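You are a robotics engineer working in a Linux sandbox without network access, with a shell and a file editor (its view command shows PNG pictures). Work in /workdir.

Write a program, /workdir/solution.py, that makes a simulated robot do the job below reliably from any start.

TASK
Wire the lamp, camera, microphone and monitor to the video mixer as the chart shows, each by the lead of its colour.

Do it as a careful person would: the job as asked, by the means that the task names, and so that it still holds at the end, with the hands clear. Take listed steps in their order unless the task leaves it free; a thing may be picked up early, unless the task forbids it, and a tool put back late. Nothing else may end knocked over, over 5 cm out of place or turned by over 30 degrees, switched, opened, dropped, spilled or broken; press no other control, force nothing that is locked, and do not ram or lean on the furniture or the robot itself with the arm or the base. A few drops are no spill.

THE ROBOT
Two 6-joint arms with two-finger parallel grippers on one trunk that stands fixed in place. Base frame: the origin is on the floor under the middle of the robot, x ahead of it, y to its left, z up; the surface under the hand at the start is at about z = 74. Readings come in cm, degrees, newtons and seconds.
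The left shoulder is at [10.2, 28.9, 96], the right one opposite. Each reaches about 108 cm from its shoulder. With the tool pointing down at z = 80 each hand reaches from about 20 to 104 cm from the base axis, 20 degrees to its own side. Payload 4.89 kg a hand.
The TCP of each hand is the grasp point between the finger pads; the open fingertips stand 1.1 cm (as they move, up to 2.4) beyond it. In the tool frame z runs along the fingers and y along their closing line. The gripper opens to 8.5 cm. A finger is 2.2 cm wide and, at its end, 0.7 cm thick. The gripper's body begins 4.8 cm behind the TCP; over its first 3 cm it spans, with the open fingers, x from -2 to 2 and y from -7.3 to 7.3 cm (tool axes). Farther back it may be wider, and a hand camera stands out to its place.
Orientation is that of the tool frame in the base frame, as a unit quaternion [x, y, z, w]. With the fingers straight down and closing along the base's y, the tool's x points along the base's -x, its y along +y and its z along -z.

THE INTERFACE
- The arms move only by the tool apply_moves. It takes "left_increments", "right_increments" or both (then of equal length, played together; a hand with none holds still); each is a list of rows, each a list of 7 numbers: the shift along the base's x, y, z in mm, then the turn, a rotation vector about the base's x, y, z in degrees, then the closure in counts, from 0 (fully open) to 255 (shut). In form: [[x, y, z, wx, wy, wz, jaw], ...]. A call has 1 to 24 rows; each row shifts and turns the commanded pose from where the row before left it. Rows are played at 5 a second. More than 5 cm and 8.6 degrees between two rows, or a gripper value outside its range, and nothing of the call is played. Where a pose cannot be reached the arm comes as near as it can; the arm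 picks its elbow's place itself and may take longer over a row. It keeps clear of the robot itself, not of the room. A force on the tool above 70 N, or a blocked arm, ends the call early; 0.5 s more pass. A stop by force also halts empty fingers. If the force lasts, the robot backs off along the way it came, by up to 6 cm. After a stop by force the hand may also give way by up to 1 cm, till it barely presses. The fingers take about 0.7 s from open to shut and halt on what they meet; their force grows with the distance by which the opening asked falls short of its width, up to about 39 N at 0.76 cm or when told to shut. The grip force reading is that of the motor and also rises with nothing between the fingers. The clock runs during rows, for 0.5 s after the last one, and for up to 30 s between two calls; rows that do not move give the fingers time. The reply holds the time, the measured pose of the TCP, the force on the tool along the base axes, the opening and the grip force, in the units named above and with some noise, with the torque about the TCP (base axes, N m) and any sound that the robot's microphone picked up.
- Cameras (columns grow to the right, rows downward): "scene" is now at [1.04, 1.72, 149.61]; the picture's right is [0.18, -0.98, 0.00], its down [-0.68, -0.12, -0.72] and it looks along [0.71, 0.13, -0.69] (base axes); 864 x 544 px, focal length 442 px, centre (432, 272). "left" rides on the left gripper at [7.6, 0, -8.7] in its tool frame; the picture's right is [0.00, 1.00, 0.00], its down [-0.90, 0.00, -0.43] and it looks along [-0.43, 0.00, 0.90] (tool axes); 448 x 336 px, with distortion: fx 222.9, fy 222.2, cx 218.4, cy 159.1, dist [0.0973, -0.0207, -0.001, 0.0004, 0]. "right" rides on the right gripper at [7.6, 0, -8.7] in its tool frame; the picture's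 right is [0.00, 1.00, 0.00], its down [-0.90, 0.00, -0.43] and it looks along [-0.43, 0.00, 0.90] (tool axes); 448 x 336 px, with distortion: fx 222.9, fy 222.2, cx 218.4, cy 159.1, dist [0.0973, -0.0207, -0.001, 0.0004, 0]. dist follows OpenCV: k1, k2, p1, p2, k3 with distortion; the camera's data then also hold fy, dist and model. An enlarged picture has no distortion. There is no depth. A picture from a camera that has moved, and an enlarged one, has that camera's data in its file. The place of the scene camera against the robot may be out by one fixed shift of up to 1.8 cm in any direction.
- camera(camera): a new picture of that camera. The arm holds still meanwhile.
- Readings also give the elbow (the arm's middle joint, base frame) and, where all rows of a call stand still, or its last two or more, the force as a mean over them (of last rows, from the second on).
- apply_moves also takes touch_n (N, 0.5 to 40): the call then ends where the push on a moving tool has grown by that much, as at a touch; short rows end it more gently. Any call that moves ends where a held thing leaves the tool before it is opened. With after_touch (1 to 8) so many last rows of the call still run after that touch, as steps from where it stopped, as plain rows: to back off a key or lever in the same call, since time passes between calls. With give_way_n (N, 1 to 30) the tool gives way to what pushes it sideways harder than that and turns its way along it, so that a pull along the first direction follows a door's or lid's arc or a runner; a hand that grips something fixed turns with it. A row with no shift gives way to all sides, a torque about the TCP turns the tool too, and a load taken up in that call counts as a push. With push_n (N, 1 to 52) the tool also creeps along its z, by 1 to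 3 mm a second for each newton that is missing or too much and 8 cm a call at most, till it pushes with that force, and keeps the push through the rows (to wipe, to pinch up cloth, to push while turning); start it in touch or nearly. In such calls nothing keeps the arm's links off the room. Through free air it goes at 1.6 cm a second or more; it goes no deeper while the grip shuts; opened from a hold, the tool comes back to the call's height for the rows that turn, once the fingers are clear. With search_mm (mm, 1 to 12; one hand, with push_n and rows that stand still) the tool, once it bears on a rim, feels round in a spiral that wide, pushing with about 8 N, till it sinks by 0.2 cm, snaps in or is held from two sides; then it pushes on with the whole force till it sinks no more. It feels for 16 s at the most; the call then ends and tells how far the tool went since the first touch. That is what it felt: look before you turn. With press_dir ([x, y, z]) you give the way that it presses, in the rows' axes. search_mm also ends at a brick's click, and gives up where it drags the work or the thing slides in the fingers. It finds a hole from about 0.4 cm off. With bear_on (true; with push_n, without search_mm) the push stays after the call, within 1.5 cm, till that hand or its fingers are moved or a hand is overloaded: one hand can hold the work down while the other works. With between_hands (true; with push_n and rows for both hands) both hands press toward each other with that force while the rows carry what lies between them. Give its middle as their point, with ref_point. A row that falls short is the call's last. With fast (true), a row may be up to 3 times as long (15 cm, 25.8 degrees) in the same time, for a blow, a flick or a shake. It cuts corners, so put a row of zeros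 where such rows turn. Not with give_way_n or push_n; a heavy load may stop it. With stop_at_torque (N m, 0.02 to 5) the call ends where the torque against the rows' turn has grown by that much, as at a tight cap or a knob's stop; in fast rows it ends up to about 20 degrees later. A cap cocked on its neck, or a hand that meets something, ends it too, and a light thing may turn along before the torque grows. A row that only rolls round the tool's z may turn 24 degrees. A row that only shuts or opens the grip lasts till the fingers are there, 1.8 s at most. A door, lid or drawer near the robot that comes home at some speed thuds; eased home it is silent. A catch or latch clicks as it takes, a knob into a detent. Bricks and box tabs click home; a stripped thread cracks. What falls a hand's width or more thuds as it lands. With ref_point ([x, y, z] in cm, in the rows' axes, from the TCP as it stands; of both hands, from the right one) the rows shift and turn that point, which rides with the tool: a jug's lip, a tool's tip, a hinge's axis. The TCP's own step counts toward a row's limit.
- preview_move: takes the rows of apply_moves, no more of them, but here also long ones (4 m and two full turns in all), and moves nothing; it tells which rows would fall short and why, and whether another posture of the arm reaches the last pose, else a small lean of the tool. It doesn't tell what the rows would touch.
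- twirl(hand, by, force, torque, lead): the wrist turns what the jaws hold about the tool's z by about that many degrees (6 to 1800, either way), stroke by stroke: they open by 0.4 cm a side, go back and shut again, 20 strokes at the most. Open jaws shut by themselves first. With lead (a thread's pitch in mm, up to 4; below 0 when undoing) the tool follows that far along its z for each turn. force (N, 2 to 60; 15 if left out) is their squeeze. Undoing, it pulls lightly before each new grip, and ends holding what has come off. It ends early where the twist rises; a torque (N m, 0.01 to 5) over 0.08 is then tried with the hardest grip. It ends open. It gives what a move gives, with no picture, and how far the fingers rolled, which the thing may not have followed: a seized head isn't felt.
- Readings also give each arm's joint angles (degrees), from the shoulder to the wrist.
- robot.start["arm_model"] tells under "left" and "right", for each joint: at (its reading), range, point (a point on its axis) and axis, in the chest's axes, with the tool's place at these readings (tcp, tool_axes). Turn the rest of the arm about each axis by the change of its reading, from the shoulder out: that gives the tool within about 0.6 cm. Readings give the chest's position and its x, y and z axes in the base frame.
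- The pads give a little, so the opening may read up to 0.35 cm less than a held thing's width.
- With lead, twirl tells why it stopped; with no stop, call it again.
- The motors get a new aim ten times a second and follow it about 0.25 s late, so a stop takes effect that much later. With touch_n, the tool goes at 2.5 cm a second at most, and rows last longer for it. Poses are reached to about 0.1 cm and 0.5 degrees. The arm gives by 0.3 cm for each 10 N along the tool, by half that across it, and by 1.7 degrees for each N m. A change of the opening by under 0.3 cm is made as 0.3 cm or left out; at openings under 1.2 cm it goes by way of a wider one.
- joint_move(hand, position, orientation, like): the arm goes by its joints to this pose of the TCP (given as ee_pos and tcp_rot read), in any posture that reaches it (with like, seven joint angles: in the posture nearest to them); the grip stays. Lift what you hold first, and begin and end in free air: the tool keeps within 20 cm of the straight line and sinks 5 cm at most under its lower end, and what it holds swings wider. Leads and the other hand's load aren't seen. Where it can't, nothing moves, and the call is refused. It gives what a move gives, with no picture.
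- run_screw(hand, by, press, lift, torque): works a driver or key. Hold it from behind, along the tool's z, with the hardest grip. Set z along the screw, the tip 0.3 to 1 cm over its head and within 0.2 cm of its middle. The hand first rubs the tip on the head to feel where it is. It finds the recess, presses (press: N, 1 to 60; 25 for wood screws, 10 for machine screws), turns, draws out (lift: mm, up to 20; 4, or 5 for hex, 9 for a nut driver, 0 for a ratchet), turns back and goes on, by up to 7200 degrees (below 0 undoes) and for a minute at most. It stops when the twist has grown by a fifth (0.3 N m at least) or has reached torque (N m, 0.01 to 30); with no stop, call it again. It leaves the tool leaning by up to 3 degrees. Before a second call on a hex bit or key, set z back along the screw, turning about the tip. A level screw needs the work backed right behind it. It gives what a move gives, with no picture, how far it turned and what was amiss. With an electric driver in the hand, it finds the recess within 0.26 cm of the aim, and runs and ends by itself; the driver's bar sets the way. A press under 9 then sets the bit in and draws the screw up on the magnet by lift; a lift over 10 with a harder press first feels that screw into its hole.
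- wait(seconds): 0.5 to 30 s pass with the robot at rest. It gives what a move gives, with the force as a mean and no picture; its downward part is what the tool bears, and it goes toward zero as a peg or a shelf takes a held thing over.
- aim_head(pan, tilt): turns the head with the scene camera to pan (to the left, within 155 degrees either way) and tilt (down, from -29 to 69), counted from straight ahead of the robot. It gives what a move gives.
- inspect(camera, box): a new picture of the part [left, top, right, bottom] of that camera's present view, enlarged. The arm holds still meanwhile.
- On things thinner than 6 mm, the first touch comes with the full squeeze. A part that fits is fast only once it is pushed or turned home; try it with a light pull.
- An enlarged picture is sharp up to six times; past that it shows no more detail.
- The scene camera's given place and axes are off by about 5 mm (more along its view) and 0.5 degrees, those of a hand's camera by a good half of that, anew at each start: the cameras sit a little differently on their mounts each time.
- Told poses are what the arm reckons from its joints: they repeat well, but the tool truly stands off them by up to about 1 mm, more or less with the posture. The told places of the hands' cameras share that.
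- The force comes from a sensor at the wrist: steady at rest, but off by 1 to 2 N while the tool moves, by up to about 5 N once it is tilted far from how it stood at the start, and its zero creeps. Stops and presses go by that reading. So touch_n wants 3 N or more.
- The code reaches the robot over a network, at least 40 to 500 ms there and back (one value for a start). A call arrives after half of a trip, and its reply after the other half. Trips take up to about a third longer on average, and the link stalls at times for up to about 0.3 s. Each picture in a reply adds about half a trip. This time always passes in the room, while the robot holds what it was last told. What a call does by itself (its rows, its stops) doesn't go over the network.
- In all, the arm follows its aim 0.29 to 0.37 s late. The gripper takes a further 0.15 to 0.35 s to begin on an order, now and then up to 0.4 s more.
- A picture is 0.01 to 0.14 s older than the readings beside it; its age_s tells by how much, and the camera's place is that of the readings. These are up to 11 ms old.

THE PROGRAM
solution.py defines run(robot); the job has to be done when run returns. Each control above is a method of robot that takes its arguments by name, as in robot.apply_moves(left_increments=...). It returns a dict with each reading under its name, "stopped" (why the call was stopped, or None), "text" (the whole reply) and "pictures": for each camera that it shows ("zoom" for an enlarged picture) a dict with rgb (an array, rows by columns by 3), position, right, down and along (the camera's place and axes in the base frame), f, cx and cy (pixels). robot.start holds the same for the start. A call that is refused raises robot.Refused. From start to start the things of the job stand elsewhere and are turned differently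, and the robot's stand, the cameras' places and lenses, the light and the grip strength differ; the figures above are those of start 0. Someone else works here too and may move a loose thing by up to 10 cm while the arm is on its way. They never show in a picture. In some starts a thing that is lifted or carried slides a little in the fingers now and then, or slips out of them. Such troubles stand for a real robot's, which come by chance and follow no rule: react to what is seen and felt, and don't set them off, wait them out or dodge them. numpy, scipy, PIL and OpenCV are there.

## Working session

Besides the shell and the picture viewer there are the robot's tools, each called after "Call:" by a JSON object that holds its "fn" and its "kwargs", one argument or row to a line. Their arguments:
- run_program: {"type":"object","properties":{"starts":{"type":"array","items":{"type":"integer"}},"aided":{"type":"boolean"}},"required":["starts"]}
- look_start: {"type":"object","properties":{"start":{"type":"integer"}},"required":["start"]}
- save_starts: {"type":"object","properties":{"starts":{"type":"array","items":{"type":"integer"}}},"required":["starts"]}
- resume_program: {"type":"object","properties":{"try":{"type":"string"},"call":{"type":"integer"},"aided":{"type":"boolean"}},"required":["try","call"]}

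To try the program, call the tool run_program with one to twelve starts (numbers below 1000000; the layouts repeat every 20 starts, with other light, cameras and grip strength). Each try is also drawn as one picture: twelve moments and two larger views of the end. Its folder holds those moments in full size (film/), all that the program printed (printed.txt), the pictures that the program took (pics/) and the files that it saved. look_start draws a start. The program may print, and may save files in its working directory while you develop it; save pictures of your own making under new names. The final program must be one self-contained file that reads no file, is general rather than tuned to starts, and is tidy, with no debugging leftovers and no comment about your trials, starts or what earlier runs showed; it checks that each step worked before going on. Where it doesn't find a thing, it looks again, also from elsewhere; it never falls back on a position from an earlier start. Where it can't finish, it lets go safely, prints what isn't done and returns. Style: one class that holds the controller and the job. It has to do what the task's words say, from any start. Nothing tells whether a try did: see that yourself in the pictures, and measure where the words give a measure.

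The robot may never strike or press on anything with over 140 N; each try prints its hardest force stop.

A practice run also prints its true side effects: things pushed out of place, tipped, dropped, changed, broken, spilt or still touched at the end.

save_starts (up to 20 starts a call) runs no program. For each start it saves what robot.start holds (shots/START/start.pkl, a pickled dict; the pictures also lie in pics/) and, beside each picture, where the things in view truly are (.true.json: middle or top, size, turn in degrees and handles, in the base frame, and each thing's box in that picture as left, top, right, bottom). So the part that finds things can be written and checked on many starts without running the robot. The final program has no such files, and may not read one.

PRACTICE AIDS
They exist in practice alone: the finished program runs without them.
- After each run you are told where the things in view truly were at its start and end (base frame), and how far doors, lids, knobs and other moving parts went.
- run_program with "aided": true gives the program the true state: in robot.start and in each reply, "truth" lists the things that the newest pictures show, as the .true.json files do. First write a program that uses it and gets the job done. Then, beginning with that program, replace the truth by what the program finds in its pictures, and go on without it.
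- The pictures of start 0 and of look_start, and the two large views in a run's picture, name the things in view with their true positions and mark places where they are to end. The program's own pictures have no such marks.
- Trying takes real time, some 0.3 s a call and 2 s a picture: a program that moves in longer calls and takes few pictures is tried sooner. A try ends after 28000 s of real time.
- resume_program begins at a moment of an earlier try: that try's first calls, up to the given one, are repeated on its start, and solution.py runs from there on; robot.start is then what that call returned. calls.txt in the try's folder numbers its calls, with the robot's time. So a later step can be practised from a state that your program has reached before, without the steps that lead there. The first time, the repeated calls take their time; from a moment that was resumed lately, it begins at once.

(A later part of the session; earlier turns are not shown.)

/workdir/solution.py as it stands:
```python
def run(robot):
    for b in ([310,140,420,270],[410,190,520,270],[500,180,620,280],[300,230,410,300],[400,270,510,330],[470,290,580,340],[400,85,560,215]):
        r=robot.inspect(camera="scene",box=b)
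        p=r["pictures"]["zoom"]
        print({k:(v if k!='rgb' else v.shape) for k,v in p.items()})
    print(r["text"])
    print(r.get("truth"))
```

Call:
{"fn": "run_program", "kwargs": {
  "starts": [0],
  "aided": true
}}

```text
start 0: the program ran to its end; ended at 3 s after 7 calls; force stops 0; side effects: none; picture: runs/002_start0/film.png
truly, at the start (base frame, cm): red lead middle [85.6, 35.9, 74.4]; red plug middle [79.4, 46.6, 74.6], turned -107.0 degrees; red plug middle [72.9, 31.3, 74.6], turned -104.0 degrees; blue lead middle [85.8, 35.5, 74.3]; blue plug middle [73.9, 39.4, 74.6], turned -77.0 degrees; blue plug middle [78.1, 25.4, 74.6], turned -69.0 degrees; yellow lead middle [82.7, 13.1, 74.3]; yellow plug middle [72.9, 5.3, 74.6], turned -85.0 degrees; yellow plug middle [71.7, 19.2, 74.6], turned -85.0 degrees; green lead middle [78.7, -7.6, 74.3]; green plug middle [68.1, -13.9, 74.6], turned -94.0 degrees; green plug middle [69.0, 0.1, 74.6], turned -94.0 degrees; field monitor middle [91.5, -19.0, 83.0], turned -90.0 degrees; desk microphone middle [91.5, -7.0, 84.0], turned -90.0 degrees; red tape gun middle [82.4, 65.4, 76.9], turned 10.0 degrees; video camera middle [91.0, 29.1, 82.1], turned -87.0 degrees
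truly, at the end (base frame, cm): red lead middle [85.6, 35.9, 74.4]; red plug middle [79.4, 46.6, 74.6], turned -107.0 degrees; red plug middle [72.9, 31.3, 74.6], turned -104.0 degrees; blue lead middle [85.8, 35.5, 74.3]; blue plug middle [73.9, 39.4, 74.6], turned -77.0 degrees; blue plug middle [78.1, 25.4, 74.6], turned -69.0 degrees; yellow lead middle [82.7, 13.1, 74.3]; yellow plug middle [72.9, 5.3, 74.6], turned -85.0 degrees; yellow plug middle [71.7, 19.2, 74.6], turned -85.0 degrees; green lead middle [78.7, -7.6, 74.3]; green plug middle [68.1, -13.9, 74.6], turned -94.0 degrees; green plug middle [69.0, 0.1, 74.6], turned -94.0 degrees; field monitor middle [91.5, -19.0, 83.0], turned -90.0 degrees; desk microphone middle [91.5, -7.0, 84.0], turned -90.0 degrees; red tape gun middle [82.4, 65.4, 76.9], turned 10.0 degrees; video camera middle [91.0, 29.1, 82.1], turned -87.0 degrees
wn': array([-0.68  , -0.1214, -0.7231]), 'along': array([ 0.7118,  0.1271, -0.6907]), 'f': 1848.6, 'cx': 231.1, 'cy': 782.5, 'age_s': 0.047, 'rgb': (544, 864, 3)}
4.18 times; it has an f, cx and cy of its own
[{'name': 'red lead', 'centre': [85.6, 35.9, 74.4], 'corners': [[75.1, 30.8, 74.6], [84.7, 28.4, 74.2], [90.6, 40.6, 74.7], [81.5, 45.9, 74.6]], 'top_z': 74.7}, {'name': 'red plug', 'centre': [79.4, 46.6, 74.6], 'size': [1.2, 1.2, 5.0], 'yaw': -107.0, 'tilt': 90, 'foot_top_z': [74.0, 75.2]}, {'name': 'red plug', 'centre': [72.9, 31.3, 74.6], 'size': [1.2, 1.2, 5.0], 'yaw': -104.0, 'tilt': 90, 'foot_top_z': [74.0, 75.2]}, {'name': 'blue lead', 'centre': [85.8, 35.5, 74.3], 'corners': [[76.1, 39.9, 74.6], [80.2, 26.2, 74.6], [90.5, 31.7, 74.2], [85.6, 42.6, 74.2]], 'top_z': 74.7}, {'name': 'blue plug', 'centre': [73.9, 39.4, 74.6], 'size': [2.1, 1.2, 4.9], 'yaw': -77.0, 'tilt':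 90, 'foot_top_z': [74.0, 75.2]}, {'name': 'blue plug', 'centre': [78.1, 25.4, 74.6], 'size': [2.1, 1.2, 4.9], 'yaw': -69.0, 'tilt': 90, 'foot_top_z': [74.0, 75.2]}, {'name': 'yellow lead', 'centre': [82.7, 13.1, 74.3], 'corners': [[74.2, 19.4, 74.6], [75.4, 5.5, 74.6], [86.5, 7.8, 74.2], [85.1, 19.3, 74.2]], 'top_z': 74.7}, {'name': 'yellow plug', 'centre': [72.9, 5.3, 74.6], 'size': [1.2, 1.2, 5.4], 'yaw': -85.0, 'tilt': 90, 'foot_top_z': [74.0, 75.2]}, {'name': 'yellow plug', 'centre': [71.7, 19.2, 74.6], 'size': [1.2, 1.2, 5.4], 'yaw': -85.0, 'tilt': 90, 'foot_top_z': [74.0, 75.2]}, {'name': 'green lead', 'centre': [78.7, -7.6, 74.3], 'corners': [[70.3, -14.1, 74.6], [81.0, -14.2, 74.2], [82.8, -3.1, 74.2], [71.2, -0.1, 74.6]], 'top_z': 74.7}, {'name': 'green plug', 'centre': [68.1, -13.9, 74.6], 'size': [2.1, 1.2, 4.9], 'yaw': -94.0, 'tilt': 90, 'foot_top_z': [74.0, 75.2]}, {'name': 'green plug', 'centre': [69.0, 0.1, 74.6], 'size': [2.1, 1.2, 4.9], 'yaw': -94.0, 'tilt': 90, 'foot_top_z': [74.0, 75.2]}, {'name': 'field monitor', 'centre': [91.5, -19.0, 83.0], 'size': [15.0, 11.0, 18.0], 'yaw': -90.0, 'tilt': 0, 'foot_top_z': [74.0, 92.0]}, {'name': 'desk microphone', 'centre': [91.5, -7.0, 84.0], 'size': [8.0, 11.0, 20.0], 'yaw': -90.0, 'tilt': 0, 'foot_top_z': [74.0, 94.0]}, {'name': 'red tape gun', 'centre': [82.4, 65.4, 76.9], 'size': [30.7, 12.5, 5.8], 'yaw': 10.0, 'tilt': 0, 'foot_top_z': [74.0, 79.8], 'handles': [[73.5, 62.1, 76.9]]}, {'name': 'video camera', 'centre': [91.0, 29.1, 82.1], 'size': [11.2, 12.0, 16.1], 'yaw': -87.0, 'tilt': 0, 'foot_top_z': [74.0, 90.2]}]
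```

```bash
cd /workdir; ls -R runs/002_start0 | head -50; cat runs/002_start0/calls.txt; cat > mont.py <<'E'
import sys,cv2,numpy as np,glob
def mont(files,out,cols=2,w=None,label=True):
    ims=[cv2.imread(f) if isinstance(f,str) else f for f in files]
    if w is None: w=ims[0].shape[1]
    ims=[cv2.resize(i,(w,int(i.shape[0]*w/i.shape[1])),interpolation=cv2.INTER_AREA if w<i.shape[1] else cv2.INTER_CUBIC) for i in ims]
    h=max(i.shape[0] for i in ims)
    ims=[np.vstack([i,np.zeros((h-i.shape[0],w,3),np.uint8)]) for i in ims]
    if label:
        for i,f in zip(ims,files):
            if isinstance(f,str): cv2.putText(i,f.split('/')[-1][:-4],(3,14),0,0.45,(0,255,255),1)
    while len(ims)%cols: ims.append(ims[0]*0)
    cv2.imwrite(out,np.vstack([np.hstack(ims[r:r+cols]) for r in range(0,len(ims),cols)]))
if __name__=="__main__":
    mont(sys.argv[4:],sys.argv[1],int(sys.argv[2]),int(sys.argv[3]))
E
python3 mont.py my/a.png 2 864 $(ls runs/002_start0/pics/*zoom*.png | head -6)
```

```text
runs/002_start0:
calls.txt
film
film.png
pics
printed.txt
solution.py

runs/002_start0/film:
00_0s.png
01_0s.png
02_0s.png
03_0s.png
04_0s.png
05_0s.png
06_3s.png
07_3s.png
08_3s.png
09_3s.png
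10_3s.png
11_3s.png

runs/002_start0/pics:
000_left.json
000_left.png
000_right.json
000_right.png
000_scene.json
000_scene.png
001_zoom.json
001_zoom.png
002_zoom.json
002_zoom.png
003_zoom.json
003_zoom.png
004_zoom.json
004_zoom.png
005_zoom.json
005_zoom.png
006_zoom.json
006_zoom.png
007_zoom.json
007_zoom.png
1 0.2 s inspect
2 0.7 s inspect
3 1.2 s inspect
4 1.7 s inspect
5 2.2 s inspect
6 2.6 s inspect
7 3.1 s inspect
```

View /workdir/my/a.png

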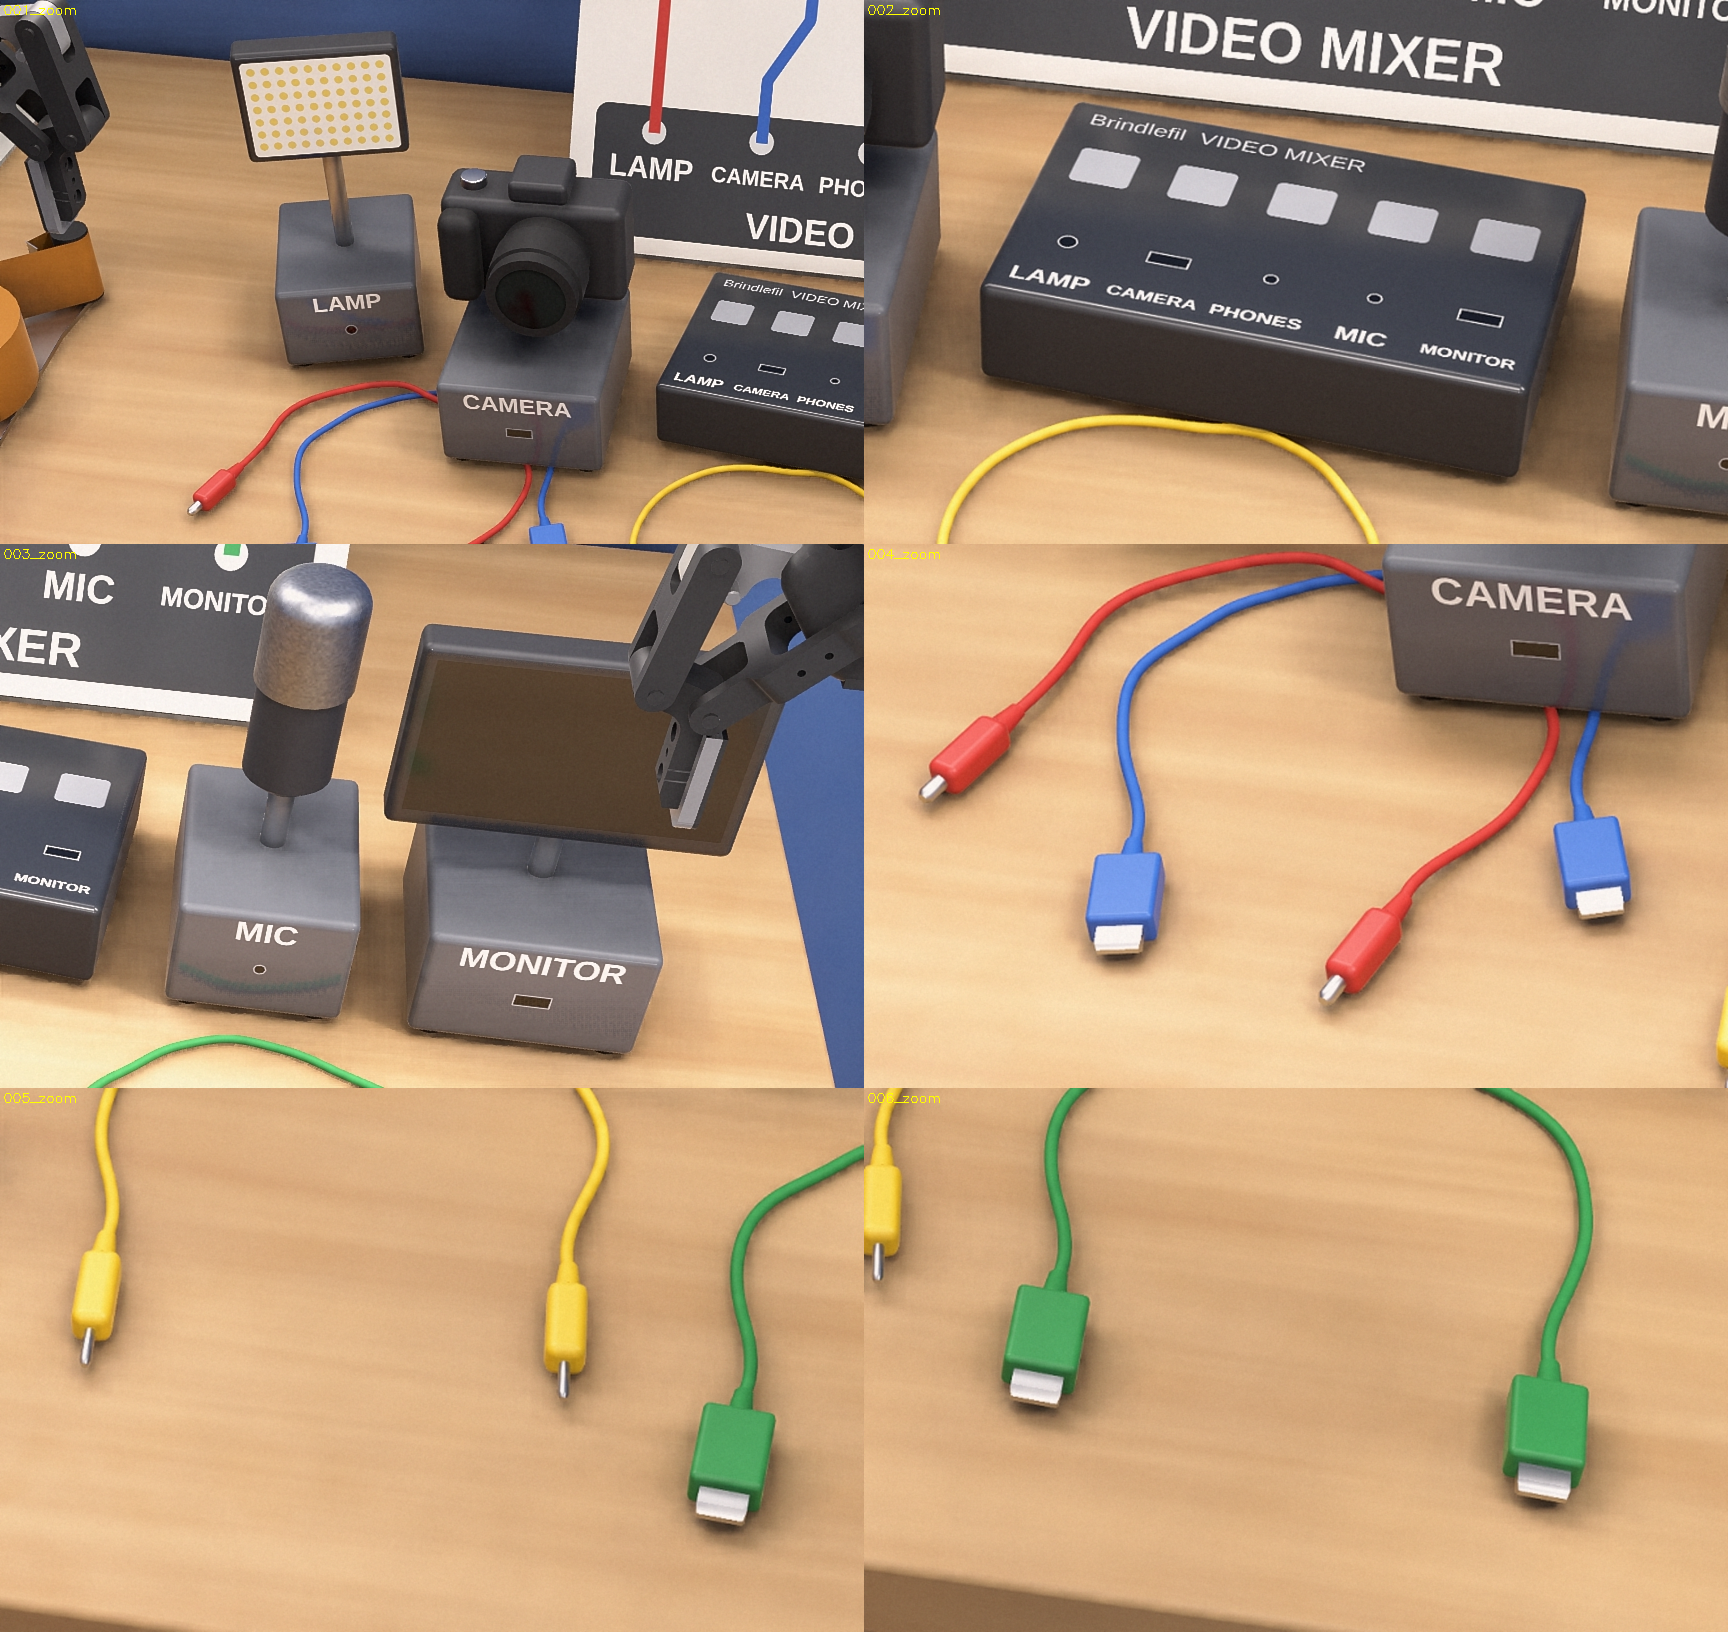

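```bash
cd /workdir; cat > xlib.py <<'E'
import numpy as np, time, pickle, json, os
from scipy.spatial.transform import Rotation as Rot
def unit(v):
    v=np.asarray(v,float); return v/np.linalg.norm(v)
def rz(a): return Rot.from_euler('z',a,degrees=True).as_matrix()
def ry(a): return Rot.from_euler('y',a,degrees=True).as_matrix()
def rx(a): return Rot.from_euler('x',a,degrees=True).as_matrix()
DOWN=np.diag([-1.,1,-1])
def tool(yaw,lean):
    "lean>0: fingers point ahead (along yaw), camera behind"
    return rz(yaw)@ry(-lean)@DOWN
class X:
    def __init__(s,robot):
        s.r=robot; s.last=robot.start; s.jaw={h:(0 if robot.start.get(h+'_grip_width',8.5)>8 else 255) for h in('left','right')}; s.truth=robot.start.get('truth'); s.log=[]
        if 'left_ee_pos' not in s.last: s.note(robot.wait(seconds=0.5))
    def note(s,r):
        if 'left_ee_pos' in r: s.last=r
        if r.get('truth'): s.truth=r['truth']
        return r
    def pose(s,h): return np.array(s.last[h+'_ee_pos']),Rot.from_quat(s.last[h+'_tcp_rot']).as_matrix()
    def go(s,h,p=None,R=None,jaw=None,v=4.0,w=8.0,hold=0,**kw):
        p0,R0=s.pose(h)
        p=p0 if p is None else np.array(p,float); R=R0 if R is None else R
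        if jaw is not None: s.jaw[h]=jaw
        rv=Rot.from_matrix(R@R0.T).as_rotvec(degrees=True); d=p-p0
        n=max(1,int(np.ceil(max(np.linalg.norm(d)/v,np.linalg.norm(rv)/w))))
        rows=[[*map(float,d*10/n),*map(float,rv/n),s.jaw[h]]]*n+[[0]*6+[s.jaw[h]]]*hold
        while rows:
            r=s.note(s.r.apply_moves(**{h+'_increments':rows[:24]},**kw)); rows=rows[24:]
            if r['stopped']: print('STOP',r['stopped']); break
        p1,R1=s.pose(h)
        e=np.linalg.norm(p1-p); a=np.degrees(Rot.from_matrix(R@R1.T).magnitude())
        if e>0.15 or a>0.7: print('off',h,np.round(p1-p,2),round(a,2),s.last[h+'_joint angles'])
        return r
    def cam(s,h):
        p,R=s.pose(h)
        A=np.array([[0,1,0],[-.903,0,-.43],[-.43,0,.903]])
        return p+R@[7.6,0,-8.7],A@R.T
    def zoom(s,h,pt,k=4):
        if h=='scene':
            c=s.scene; P=np.array(c['position']); A=np.array([c['right'],c['down'],c['along']]); f,cx,cy,W,H=c['f'],432,272,864,544
        else:
            P,A=s.cam(h); f,cx,cy,W,H=222.9,218.4,159.1,448,336
        q=A@(np.array(pt)-P); u=cx+f*q[0]/q[2]; v=cy+f*q[1]/q[2]
        w,hh=W/k/2,H/k/2
        u=np.clip(u,w,W-w); v=np.clip(v,hh,H-hh)
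        r=s.note(s.r.inspect(camera=h,box=[int(round(x)) for x in(u-w,v-hh,u+w,v+hh)]))
        return r['pictures']['zoom']
    def pic(s,h):
        r=s.note(s.r.camera(camera=h))
        if h=='scene': s.scene=r['pictures'][h]
        return r['pictures'][h]
    def show(s,*names):
        for t in s.truth:
            if any(n in t['name'] for n in names): print('  T',{k:v for k,v in t.items() if k not in('size','foot_top_z','box')})
    def st(s,h,tag=''):
        l=s.last; print(tag,l['time_s'],l[h+'_ee_pos'],'F',l[h+'_force'],'T',l[h+'_torque'],'w',l[h+'_grip_width'],l[h+'_grasp_force'],l[h+'_joint angles'])
E
cat > e1.py <<'E'
def run(robot):
    x=X(robot); t0=time.time()
    print(os.getcwd(), os.listdir('.'), os.cpu_count())
    r=x.go('right',[62,-28,95],tool(0,0)); print(r['text'][-300:],list(r['pictures']),time.time()-t0)
    x.pic('scene');print(time.time()-t0)
    x.pic('right');print(time.time()-t0)
    x.zoom('right',[59,-21,74.6],6);print(time.time()-t0)
    x.go('right',[50,-21,80],tool(0,40))
    x.pic('right'); x.zoom('right',[57,-21,74.6],6)
    x.go('right',[66,-18,84],tool(0,30))
    x.pic('right'); x.zoom('right',[76,-24,77],6); x.zoom('right',[76,-11.5,77],6)
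    x.go('right',[72,3,92],tool(0,0))
    x.pic('right'); x.show('mixer','monitor','micro','camera'); x.zoom('right',[80,5.5,78.5],2); x.zoom('right',[80,-1,78.5],6)
    x.go('right',[55,-8,95],tool(0,0),jaw=215)
    x.go('left',[55,14,103],tool(-90,45))
    x.pic('left'); x.zoom('left',[55,-8,97],3); x.zoom('scene',[55,-8,100],4)
    x.st('left');x.st('right')
    print(time.time()-t0)
E
cat xlib.py e1.py > solution.py
```

```text
(no output)
```

Call:
{"fn": "run_program", "kwargs": {
  "starts": [9],
  "aided": true
}}

```text
start 9: the program ran to its end; ended at 20 s after 20 calls; force stops 0; side effects: none; picture: runs/003_start9/film.png
truly, at the start (base frame, cm): red lead middle [74.5, 33.7, 74.3]; red plug middle [70.4, 40.4, 74.6], turned -119.0 degrees; red plug middle [63.5, 28.2, 74.6], turned -119.0 degrees; blue lead middle [71.5, 15.5, 74.3]; blue plug middle [59.6, 19.5, 74.6], turned -61.0 degrees; blue plug middle [66.3, 7.2, 74.6], turned -61.0 degrees; yellow lead middle [69.2, -1.5, 74.3]; yellow plug middle [62.0, -11.7, 74.6], turned -68.0 degrees; yellow plug middle [56.8, 1.3, 74.6], turned -68.0 degrees; green lead middle [69.3, -27.5, 74.3]; green plug middle [59.4, -34.9, 74.6], turned -88.0 degrees; green plug middle [58.8, -20.9, 74.6], turned -88.0 degrees; field monitor middle [81.5, -24.0, 83.0], turned -90.0 degrees; desk microphone middle [81.4, -11.3, 84.0], turned -86.0 degrees; video camera middle [80.8, 24.2, 82.0], turned -92.0 degrees; video lamp middle [84.7, 37.4, 84.2], turned -92.0 degrees
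truly, at the end (base frame, cm): red lead middle [74.5, 33.7, 74.3]; red plug middle [70.4, 40.4, 74.6], turned -119.0 degrees; red plug middle [63.5, 28.2, 74.6], turned -119.0 degrees; blue lead middle [71.5, 15.5, 74.3]; blue plug middle [59.6, 19.5, 74.6], turned -61.0 degrees; blue plug middle [66.3, 7.2, 74.6], turned -61.0 degrees; yellow lead middle [69.2, -1.5, 74.3]; yellow plug middle [62.0, -11.7, 74.6], turned -68.0 degrees; yellow plug middle [56.8, 1.3, 74.6], turned -68.0 degrees; green lead middle [69.3, -27.5, 74.3]; green plug middle [59.4, -34.9, 74.6], turned -88.0 degrees; green plug middle [58.8, -20.9, 74.6], turned -88.0 degrees; desk microphone middle [81.4, -11.3, 84.0], turned -86.0 degrees; field monitor middle [81.5, -24.0, 83.0], turned -90.0 degrees; video mixer middle [82.7, 6.0, 76.4], turned -89.0 degrees; video camera middle [80.8, 24.2, 82.0], turned -92.0 degrees
/workdir/runs/003_start9 ['.link', 'solution.py', 'printed.txt', 'pics'] 2
 0.1
right_joint angles: [0.5, 15.3, 0.0, 101.7, 116.9, 89.9, 0.5]
right_elbow: [17.2, -41.2, 136.99]
right joints allow a turn about the tool's z of: [170.0, -170.0]
chest position: [-0.0, 0.0, 96.0]
chest axes: [[1.0, 0.0, 0.0001], [0.0, 1.0, 0.0], [-0.0001, 0.0, 1.0]]
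head pan, tilt: [-0.9, 46.1] [] 1.3573918342590332
2.8361635208129883
3.573153257369995
4.235595941543579
  T {'name': 'video mixer', 'centre': [82.7, 6.0, 76.4], 'yaw': -89.0, 'tilt': 0}
  T {'name': 'desk microphone', 'centre': [81.4, -11.3, 84.0], 'yaw': -86.0, 'tilt': 0}
  T {'name': 'video camera', 'centre': [80.8, 24.2, 82.0], 'yaw': -92.0, 'tilt': 0}
  T {'name': 'field monitor', 'centre': [81.5, -24.0, 83.0], 'yaw': -90.0, 'tilt': 0}
 18.9 [55.04, 13.98, 103.07] F [-0.4, -0.2, 0.1] T [0.06, -0.03, 0.04] w 8.53 0.0 [-3.0, 4.5, 0.0, 112.4, 114.3, 45.0, -93.9]
 18.9 [55.08, -7.98, 94.97] F [0.0, 0.0, -0.3] T [0.0, 0.01, -0.01] w 1.27 0.0 [21.9, 18.0, 0.0, 98.0, 115.8, 90.2, 21.9]
25.42141103744507
```

```bash
cd /workdir; ls runs/003_start9/pics/*.png | xargs -n1 basename | tr '\n' ' '; cat runs/003_start9/pics/004_zoom.json;  python3 mont.py my/a.png 4 448 $(ls runs/003_start9/pics/*.png | tail -n +5)
```

```text
000_left.png 000_right.png 000_scene.png 002_scene.png 003_right.png 004_zoom.png 006_right.png 007_zoom.png 010_right.png 011_zoom.png 012_zoom.png 014_right.png 015_zoom.png 016_zoom.png 020_left.png 021_zoom.png 022_zoom.png {"position": [54.45, -27.96, 103.67], "right": [0.0001, 1.0, -0.0004], "down": [0.9027, 0.0001, 0.4302], "along": [0.4302, -0.0004, -0.9027], "f": 1342.6, "cx": -101.8, "cy": 558.1, "age_s": 0.026}
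```

View /workdir/my/a.png

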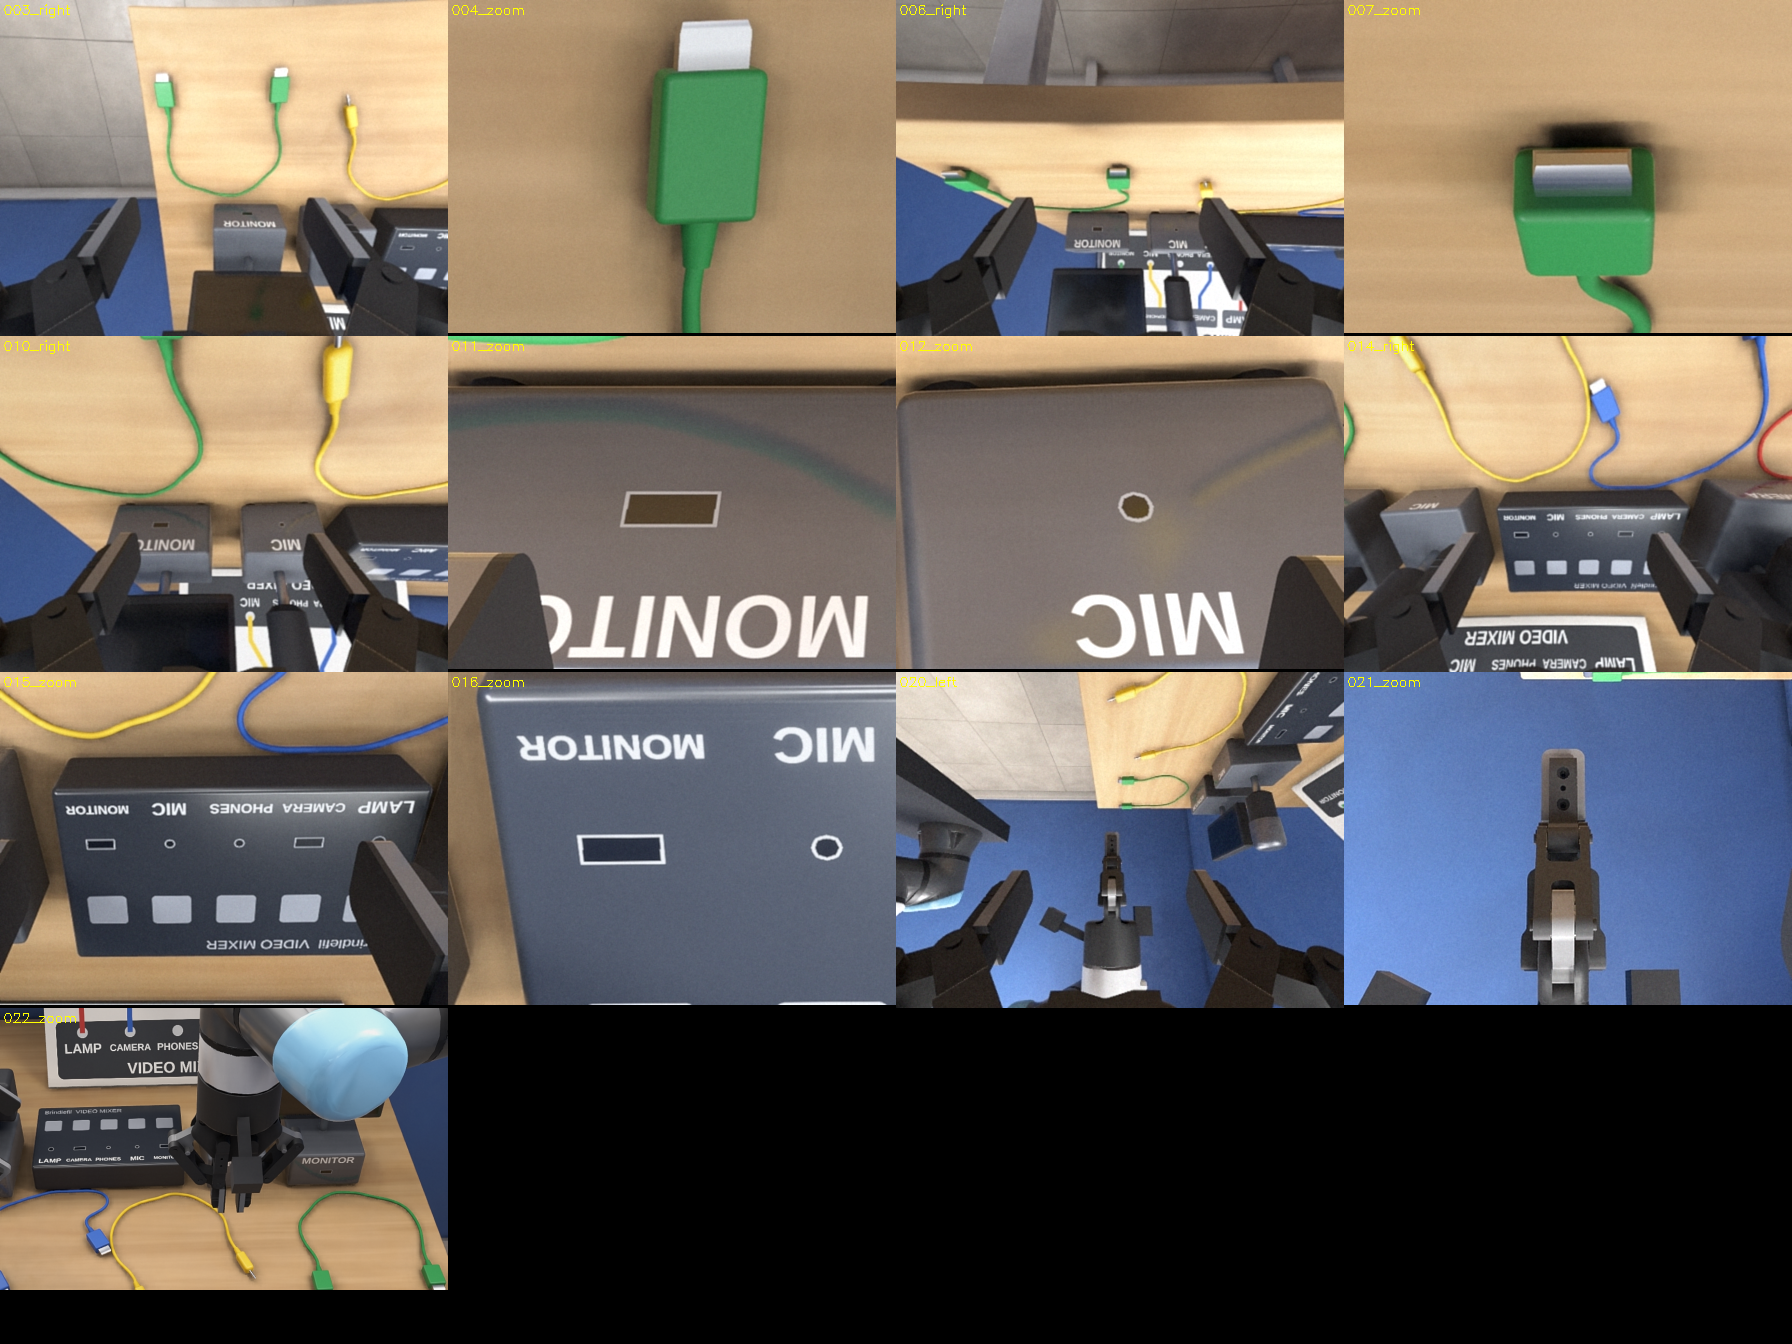

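```bash
cd /workdir; cat > an.py <<'E'
import json,cv2,numpy as np
class P:
    def __init__(s,f):
        f=f.replace('.png',''); s.d=d=json.load(open(f+'.json')); s.im=cv2.imread(f+'.png')
        s.p=np.array(d['position']); s.A=np.array([d['right'],d['down'],d['along']])
        s.K=np.array([[d['f'],0,d['cx']],[0,d.get('fy',d['f']),d['cy']],[0,0,1]]); s.dist=np.array(d.get('dist',[0.]*5),float)
    def ray(s,u,v):
        q=cv2.undistortPoints(np.array([[[u,v]]],float),s.K,s.dist)[0,0]; return s.A.T@[q[0],q[1],1]
    def hit(s,u,v,ax,val):
        r=s.ray(u,v); return np.round(s.p+r*(val-s.p[ax])/r[ax],2)
    def ortho(s,o,a,b,na,nb,res):
        g=np.array(o)+np.arange(na)[None,:,None]*res*np.array(a)+np.arange(nb)[:,None,None]*res*np.array(b)
        q=((g-s.p)@s.A.T).reshape(-1,3)
        uv=cv2.projectPoints(q,np.zeros(3),np.zeros(3),s.K,s.dist)[0].reshape(nb,na,2).astype(np.float32)
        return cv2.remap(s.im,uv[...,0],uv[...,1],cv2.INTER_CUBIC)
E
python3 -c "
from an import *
d='runs/003_start9/pics/'
p=P(d+'020_left'); a=p.ortho([43,-8,115],[1,0,0],[0,0,-1],600,600,.04)
p=P(d+'021_zoom'); b=p.ortho([43,-7.0,115],[1,0,0],[0,0,-1],600,600,.04)
for im in (a,b):
    for k in range(0,600,50): cv2.line(im,(k,0),(k,600),(0,160,160),1); cv2.line(im,(0,k),(600,k),(0,160,160),1)
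    cv2.circle(im,(302,500),3,(0,0,255),-1)
cv2.imwrite('my/a.png',np.hstack([a,b]))
p=P(d+'015_zoom')
for z in (78.5,78.8):
  print([list(map(float,p.hit(u,v,2,z)[:2])) for u,v in [(101,172),(170,171.5),(239,171),(309,170.5),(379,169),(53,118),(430,116),(79,283)]])
p=P(d+'016_zoom')
print([p.hit(u,v,2,78.8) for u,v in [(130,164),(215,164),(217,191),(363,176),(394,176)]])
p=P(d+'004_zoom')
print([p.hit(u,v,2,75.2) for u,v in [(212,70),(319,70),(307,219),(212,222)]],[p.hit(u,v,2,74.8) for u,v in [(233,21),(302,21),(250,268),(236,310),(252,310)]])
p=P(d+'011_zoom')
print([p.hit(u,v,0,76) for u,v in [(178,156),(272,156),(268,190),(173,190),(220,50),(220,330)]])
p=P(d+'012_zoom')
print([p.hit(u,v,0,75.9) for u,v in [(223,171),(257,171),(240,171)]])
"

```

```text
[[80.27, -1.92], [80.24, 2.2], [80.22, 6.31], [80.19, 10.48], [80.09, 14.63], [76.59, -4.31], [76.5, 16.82], [89.5, -4.17]]
[[80.06, -1.85], [80.03, 2.21], [80.0, 6.27], [79.97, 10.38], [79.87, 14.48], [76.43, -4.22], [76.34, 16.63], [89.16, -4.08]]
[array([79.74, -2.71, 78.8 ]), array([79.75, -1.03, 78.8 ]), array([80.4 , -1.03, 78.8 ]), array([80.04,  1.89, 78.8 ]), array([80.04,  2.5 , 78.8 ])]
[array([ 57.19, -21.69,  75.2 ]), array([ 57.19, -19.55,  75.2 ]), array([ 60.14, -19.4 ,  75.2 ]), array([ 60.2 , -21.39,  75.2 ])] [array([ 56.31, -21.27,  74.8 ]), array([ 56.31, -19.89,  74.8 ]), array([ 61.27, -20.38,  74.8 ]), array([ 62.19, -20.58,  74.8 ]), array([ 62.19, -20.23,  74.8 ])]
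[array([ 76.  , -24.65,  76.75]), array([ 76.  , -23.  ,  76.75]), array([ 76.  , -22.99,  77.41]), array([ 76.  , -24.63,  77.41]), array([ 76.  , -24.23,  74.54]), array([ 76.  , -23.46,  79.92])]
[array([ 75.9 , -11.62,  77.14]), array([ 75.9 , -11.03,  77.14]), array([ 75.9 , -11.32,  77.14])]
```

View /workdir/my/a.png

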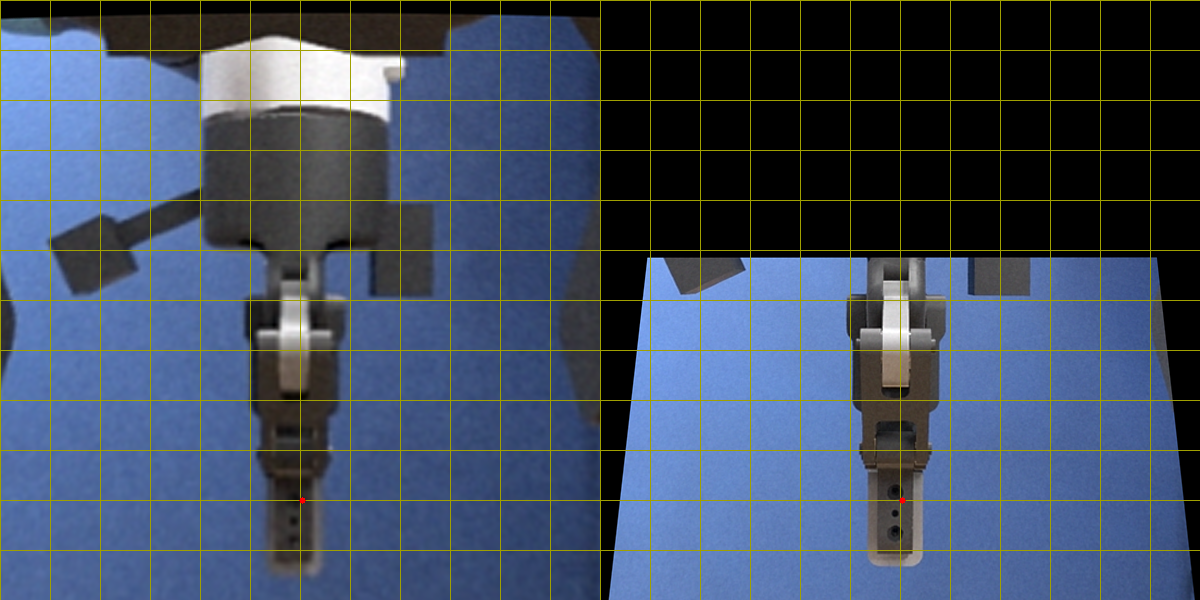

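```bash
cd /workdir; cat >> xlib.py <<'E'
    def plug(s,name,near):
        s.pic('scene')
        t=min([t for t in s.truth if t['name']==name+' plug'],key=lambda t:np.linalg.norm(np.array(t['centre'][:2])-near[:2]))
        print('  plug',t['centre'],t['yaw'],t['tilt'])
        return t
def J(w): return int(np.clip(round(255-(w/8.5)*255*0.99-2),0,255))
E
cat > e2.py <<'E'
def run(robot):
    x=X(robot); h='right'
    c=np.array([59.4,-34.9,74.6]); R=tool(2,0)
    x.go(h,c+[0,0,6],R,jaw=J(4)); x.st(h)
    x.go(h,c+[0,0,1.0],R,touch_n=4); x.st(h,'touch')
    x.go(h,c+[0,0,1.95],R); x.st(h)
    x.go(h,jaw=255); x.st(h,'grip'); x.zoom(h,c,3)
    x.go(h,c+[0,0,4],R); x.st(h,'lift')
    x.go(h,[64,-37,78.6],tool(85,0)); x.pic(h)
    x.go(h,[68,-32,78.6],tool(160,0)); x.st(h,'turned')
    x.go(h,[68,-32,76.6]); x.st(h,'down'); x.zoom(h,[68,-32,74.6],3)
    x.go(h,jaw=J(4),hold=2);  x.zoom(h,[68,-32,74.6],3)
    x.go(h,[66,-32,90],tool(90,0));x.go(h,[66,-36,95],tool(0,0)); x.pic(h); x.show('green')
    t=x.plug('green',[68,-32])
    c=np.array(t['centre']); yaw=(t['yaw']+180)%180-90
    a=25; R=tool(yaw,a); L=1.75
    x.go(h,c-R[:,2]*(L+4)+[0,0,0.25],R)
    x.go(h,c-R[:,2]*L+[0,0,0.25],R); x.st(h)
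    x.go(h,jaw=255); x.st(h,'grip'); x.zoom(h,c,3)
    x.go(h,x.pose(h)[0]+[0,0,3]);
    R=tool(0,a); s=np.array([76,-24,77.2]); 
    x.go(h,s-[3.4,0,0]-R[:,2]*L+[0,0,0.25],R); x.zoom(h,s,3); x.pic(h); x.show('green','monitor'); x.st(h)
    r=x.go(h,x.pose(h)[0]+[2,0,0],touch_n=3,v=0.2); x.st(h,'touch'); print(r['text'][-200:]); x.zoom(h,s,3); x.show('green','monitor')
    r=x.note(robot.apply_moves(right_increments=[[0]*6+[255]]*2,push_n=24,search_mm=4,press_dir=[1,0,0])); print(r['text']); x.zoom(h,s,3); x.show('green','monitor')
E
cat xlib.py e2.py > solution.py
```

```text
(no output)
```

Call:
{"fn": "run_program", "kwargs": {
  "starts": [9],
  "aided": true
}}

```text
start 9: the program ran to its end; ended at 59 s after 29 calls; force stops 0; side effects: fk green lead a is still touched; picture: runs/004_start9/film.png
truly, at the start (base frame, cm): red lead middle [74.5, 33.7, 74.3]; red plug middle [70.4, 40.4, 74.6], turned -119.0 degrees; red plug middle [63.5, 28.2, 74.6], turned -119.0 degrees; blue lead middle [71.5, 15.5, 74.3]; blue plug middle [59.6, 19.5, 74.6], turned -61.0 degrees; blue plug middle [66.3, 7.2, 74.6], turned -61.0 degrees; yellow lead middle [69.2, -1.5, 74.3]; yellow plug middle [62.0, -11.7, 74.6], turned -68.0 degrees; yellow plug middle [56.8, 1.3, 74.6], turned -68.0 degrees; green lead middle [69.3, -27.5, 74.3]; green plug middle [59.4, -34.9, 74.6], turned -88.0 degrees; green plug middle [58.8, -20.9, 74.6], turned -88.0 degrees; field monitor middle [81.5, -24.0, 83.0], turned -90.0 degrees; desk microphone middle [81.4, -11.3, 84.0], turned -86.0 degrees; video camera middle [80.8, 24.2, 82.0], turned -92.0 degrees; video lamp middle [84.7, 37.4, 84.2], turned -92.0 degrees
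truly, at the end (base frame, cm): red lead middle [74.5, 33.7, 74.3]; red plug middle [70.4, 40.4, 74.6], turned -119.0 degrees; red plug middle [63.5, 28.2, 74.6], turned -119.0 degrees; blue lead middle [71.5, 15.5, 74.3]; blue plug middle [59.6, 19.5, 74.6], turned -61.0 degrees; blue plug middle [66.3, 7.2, 74.6], turned -61.0 degrees; yellow lead middle [68.9, -1.0, 74.3]; yellow plug middle [61.2, -10.9, 74.6], turned -65.0 degrees; yellow plug middle [56.8, 1.3, 74.6], turned -68.0 degrees; green lead middle [70.7, -15.3, 74.8]; green plug middle [78.4, -24.8, 77.3], turned -90.0 degrees; green plug middle [58.1, -20.3, 74.6], turned -33.0 degrees; field monitor middle [86.2, -24.0, 83.0], turned -86.0 degrees; desk microphone middle [81.4, -11.3, 84.0], turned -86.0 degrees; video mixer middle [82.7, 6.0, 76.4], turned -89.0 degrees; wiring chart middle [109.2, -4.6, 87.3], turned -90.0 degrees
5, -24.0, 83.0], 'yaw': -90.0, 'tilt': 0}
 37.1 [71.76, -24.12, 79.12] F [-4.4, -2.6, 1.0] T [0.15, -0.12, 0.05] w 2.13 44.0 [4.6, 37.9, 0.0, 108.5, 171.1, 92.1, 4.1]
STOP stopped in row 8 (right hand): the force on the tool changed by as much as was asked; the commanded pose now lies on the row's line, as far along as the tool got
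off right [-0.89  0.06  0.03] 0.2 [4.7, 38.7, 0.0, 106.5, 169.7, 92.3, 4.4]
touch 40.2 [72.87, -24.06, 79.15] F [-3.2, -1.7, 0.3] T [0.15, -0.03, 0.08] w 2.13 44.0 [4.7, 38.7, 0.0, 106.5, 169.7, 92.3, 4.4]
.0, 1.0]]
head pan, tilt: [-0.9, 46.1]
stopped in row 8 (right hand): the force on the tool changed by as much as was asked; the commanded pose now lies on the row's line, as far along as the tool got
  T {'name': 'green lead', 'centre': [69.6, -14.6, 74.8], 'corners': [[59.5, -18.4, 74.6], [76.2, -23.9, 77.2], [75.5, -14.2, 74.6], [67.0, -8.9, 74.7]], 'top_z': 77.2}
  T {'name': 'green plug', 'centre': [73.5, -24.0, 77.1], 'yaw': -90.0, 'tilt': 91}
  T {'name': 'green plug', 'centre': [58.2, -20.3, 74.6], 'yaw': -36.0, 'tilt': 90}
  T {'name': 'field monitor', 'centre': [81.5, -24.0, 83.0], 'yaw': -90.0, 'tilt': 0}
time_s: 58.6
left_ee_pos: [58.1, 25.17, 110.08]
left_tcp_rot: [0.0, 1.0, 0.0, 0.0]
left_force: [0.1, -0.2, 0.2]
left_mean force: [0.44, -0.27, -0.13]
left_torque: [0.04, 0.01, -0.01]
left_grip_width: 8.53
left_grasp_force: 0.0
left_joint angles: [3.7, 5.5, 0.0, 90.3, 95.9, 90.0, 3.7]
left_elbow: [10.1, 40.99, 138.3]
right_ee_pos: [78.01, -24.76, 79.47]
right_tcp_rot: [-0.003, 0.99, -0.018, 0.139]
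right_force: [-10.7, -1.9, -1.2]
right_mean force: [-10.3, -1.06, 0.28]
right_torque: [0.03, 0.09, -0.07]
right_grip_width: 2.08
right_grasp_force: 43.8
right_joint angles: [4.1, 42.6, 0.0, 91.6, 150.0, 93.1, 3.2]
right_elbow: [34.59, -39.3, 127.31]
right joints allow a turn about the tool's z of: [170.0, -170.0]
the right tool went since the first touch: [5.09, -0.72, 0.36]
chest position: [-0.0, 0.0, 96.0]
chest axes: [[1.0, 0.0, 0.0002], [0.0, 1.0, 0.0], [-0.0002, 0.0, 1.0]]
head pan, tilt: [-0.9, 46.1]
  T {'name': 'green lead', 'centre': [70.7, -15.3, 74.8], 'corners': [[59.3, -18.4, 74.6], [81.0, -24.8, 77.1], [81.2, -24.4, 76.9], [63.6, -10.6, 74.2]], 'top_z': 77.1}
  T {'name': 'green plug', 'centre': [78.4, -24.8, 77.3], 'yaw': -90.0, 'tilt': 98}
  T {'name': 'green plug', 'centre': [58.1, -20.3, 74.6], 'yaw': -33.0, 'tilt': 90}
  T {'name': 'field monitor', 'centre': [86.2, -24.0, 83.0], 'yaw': -86.0, 'tilt': 0}
```

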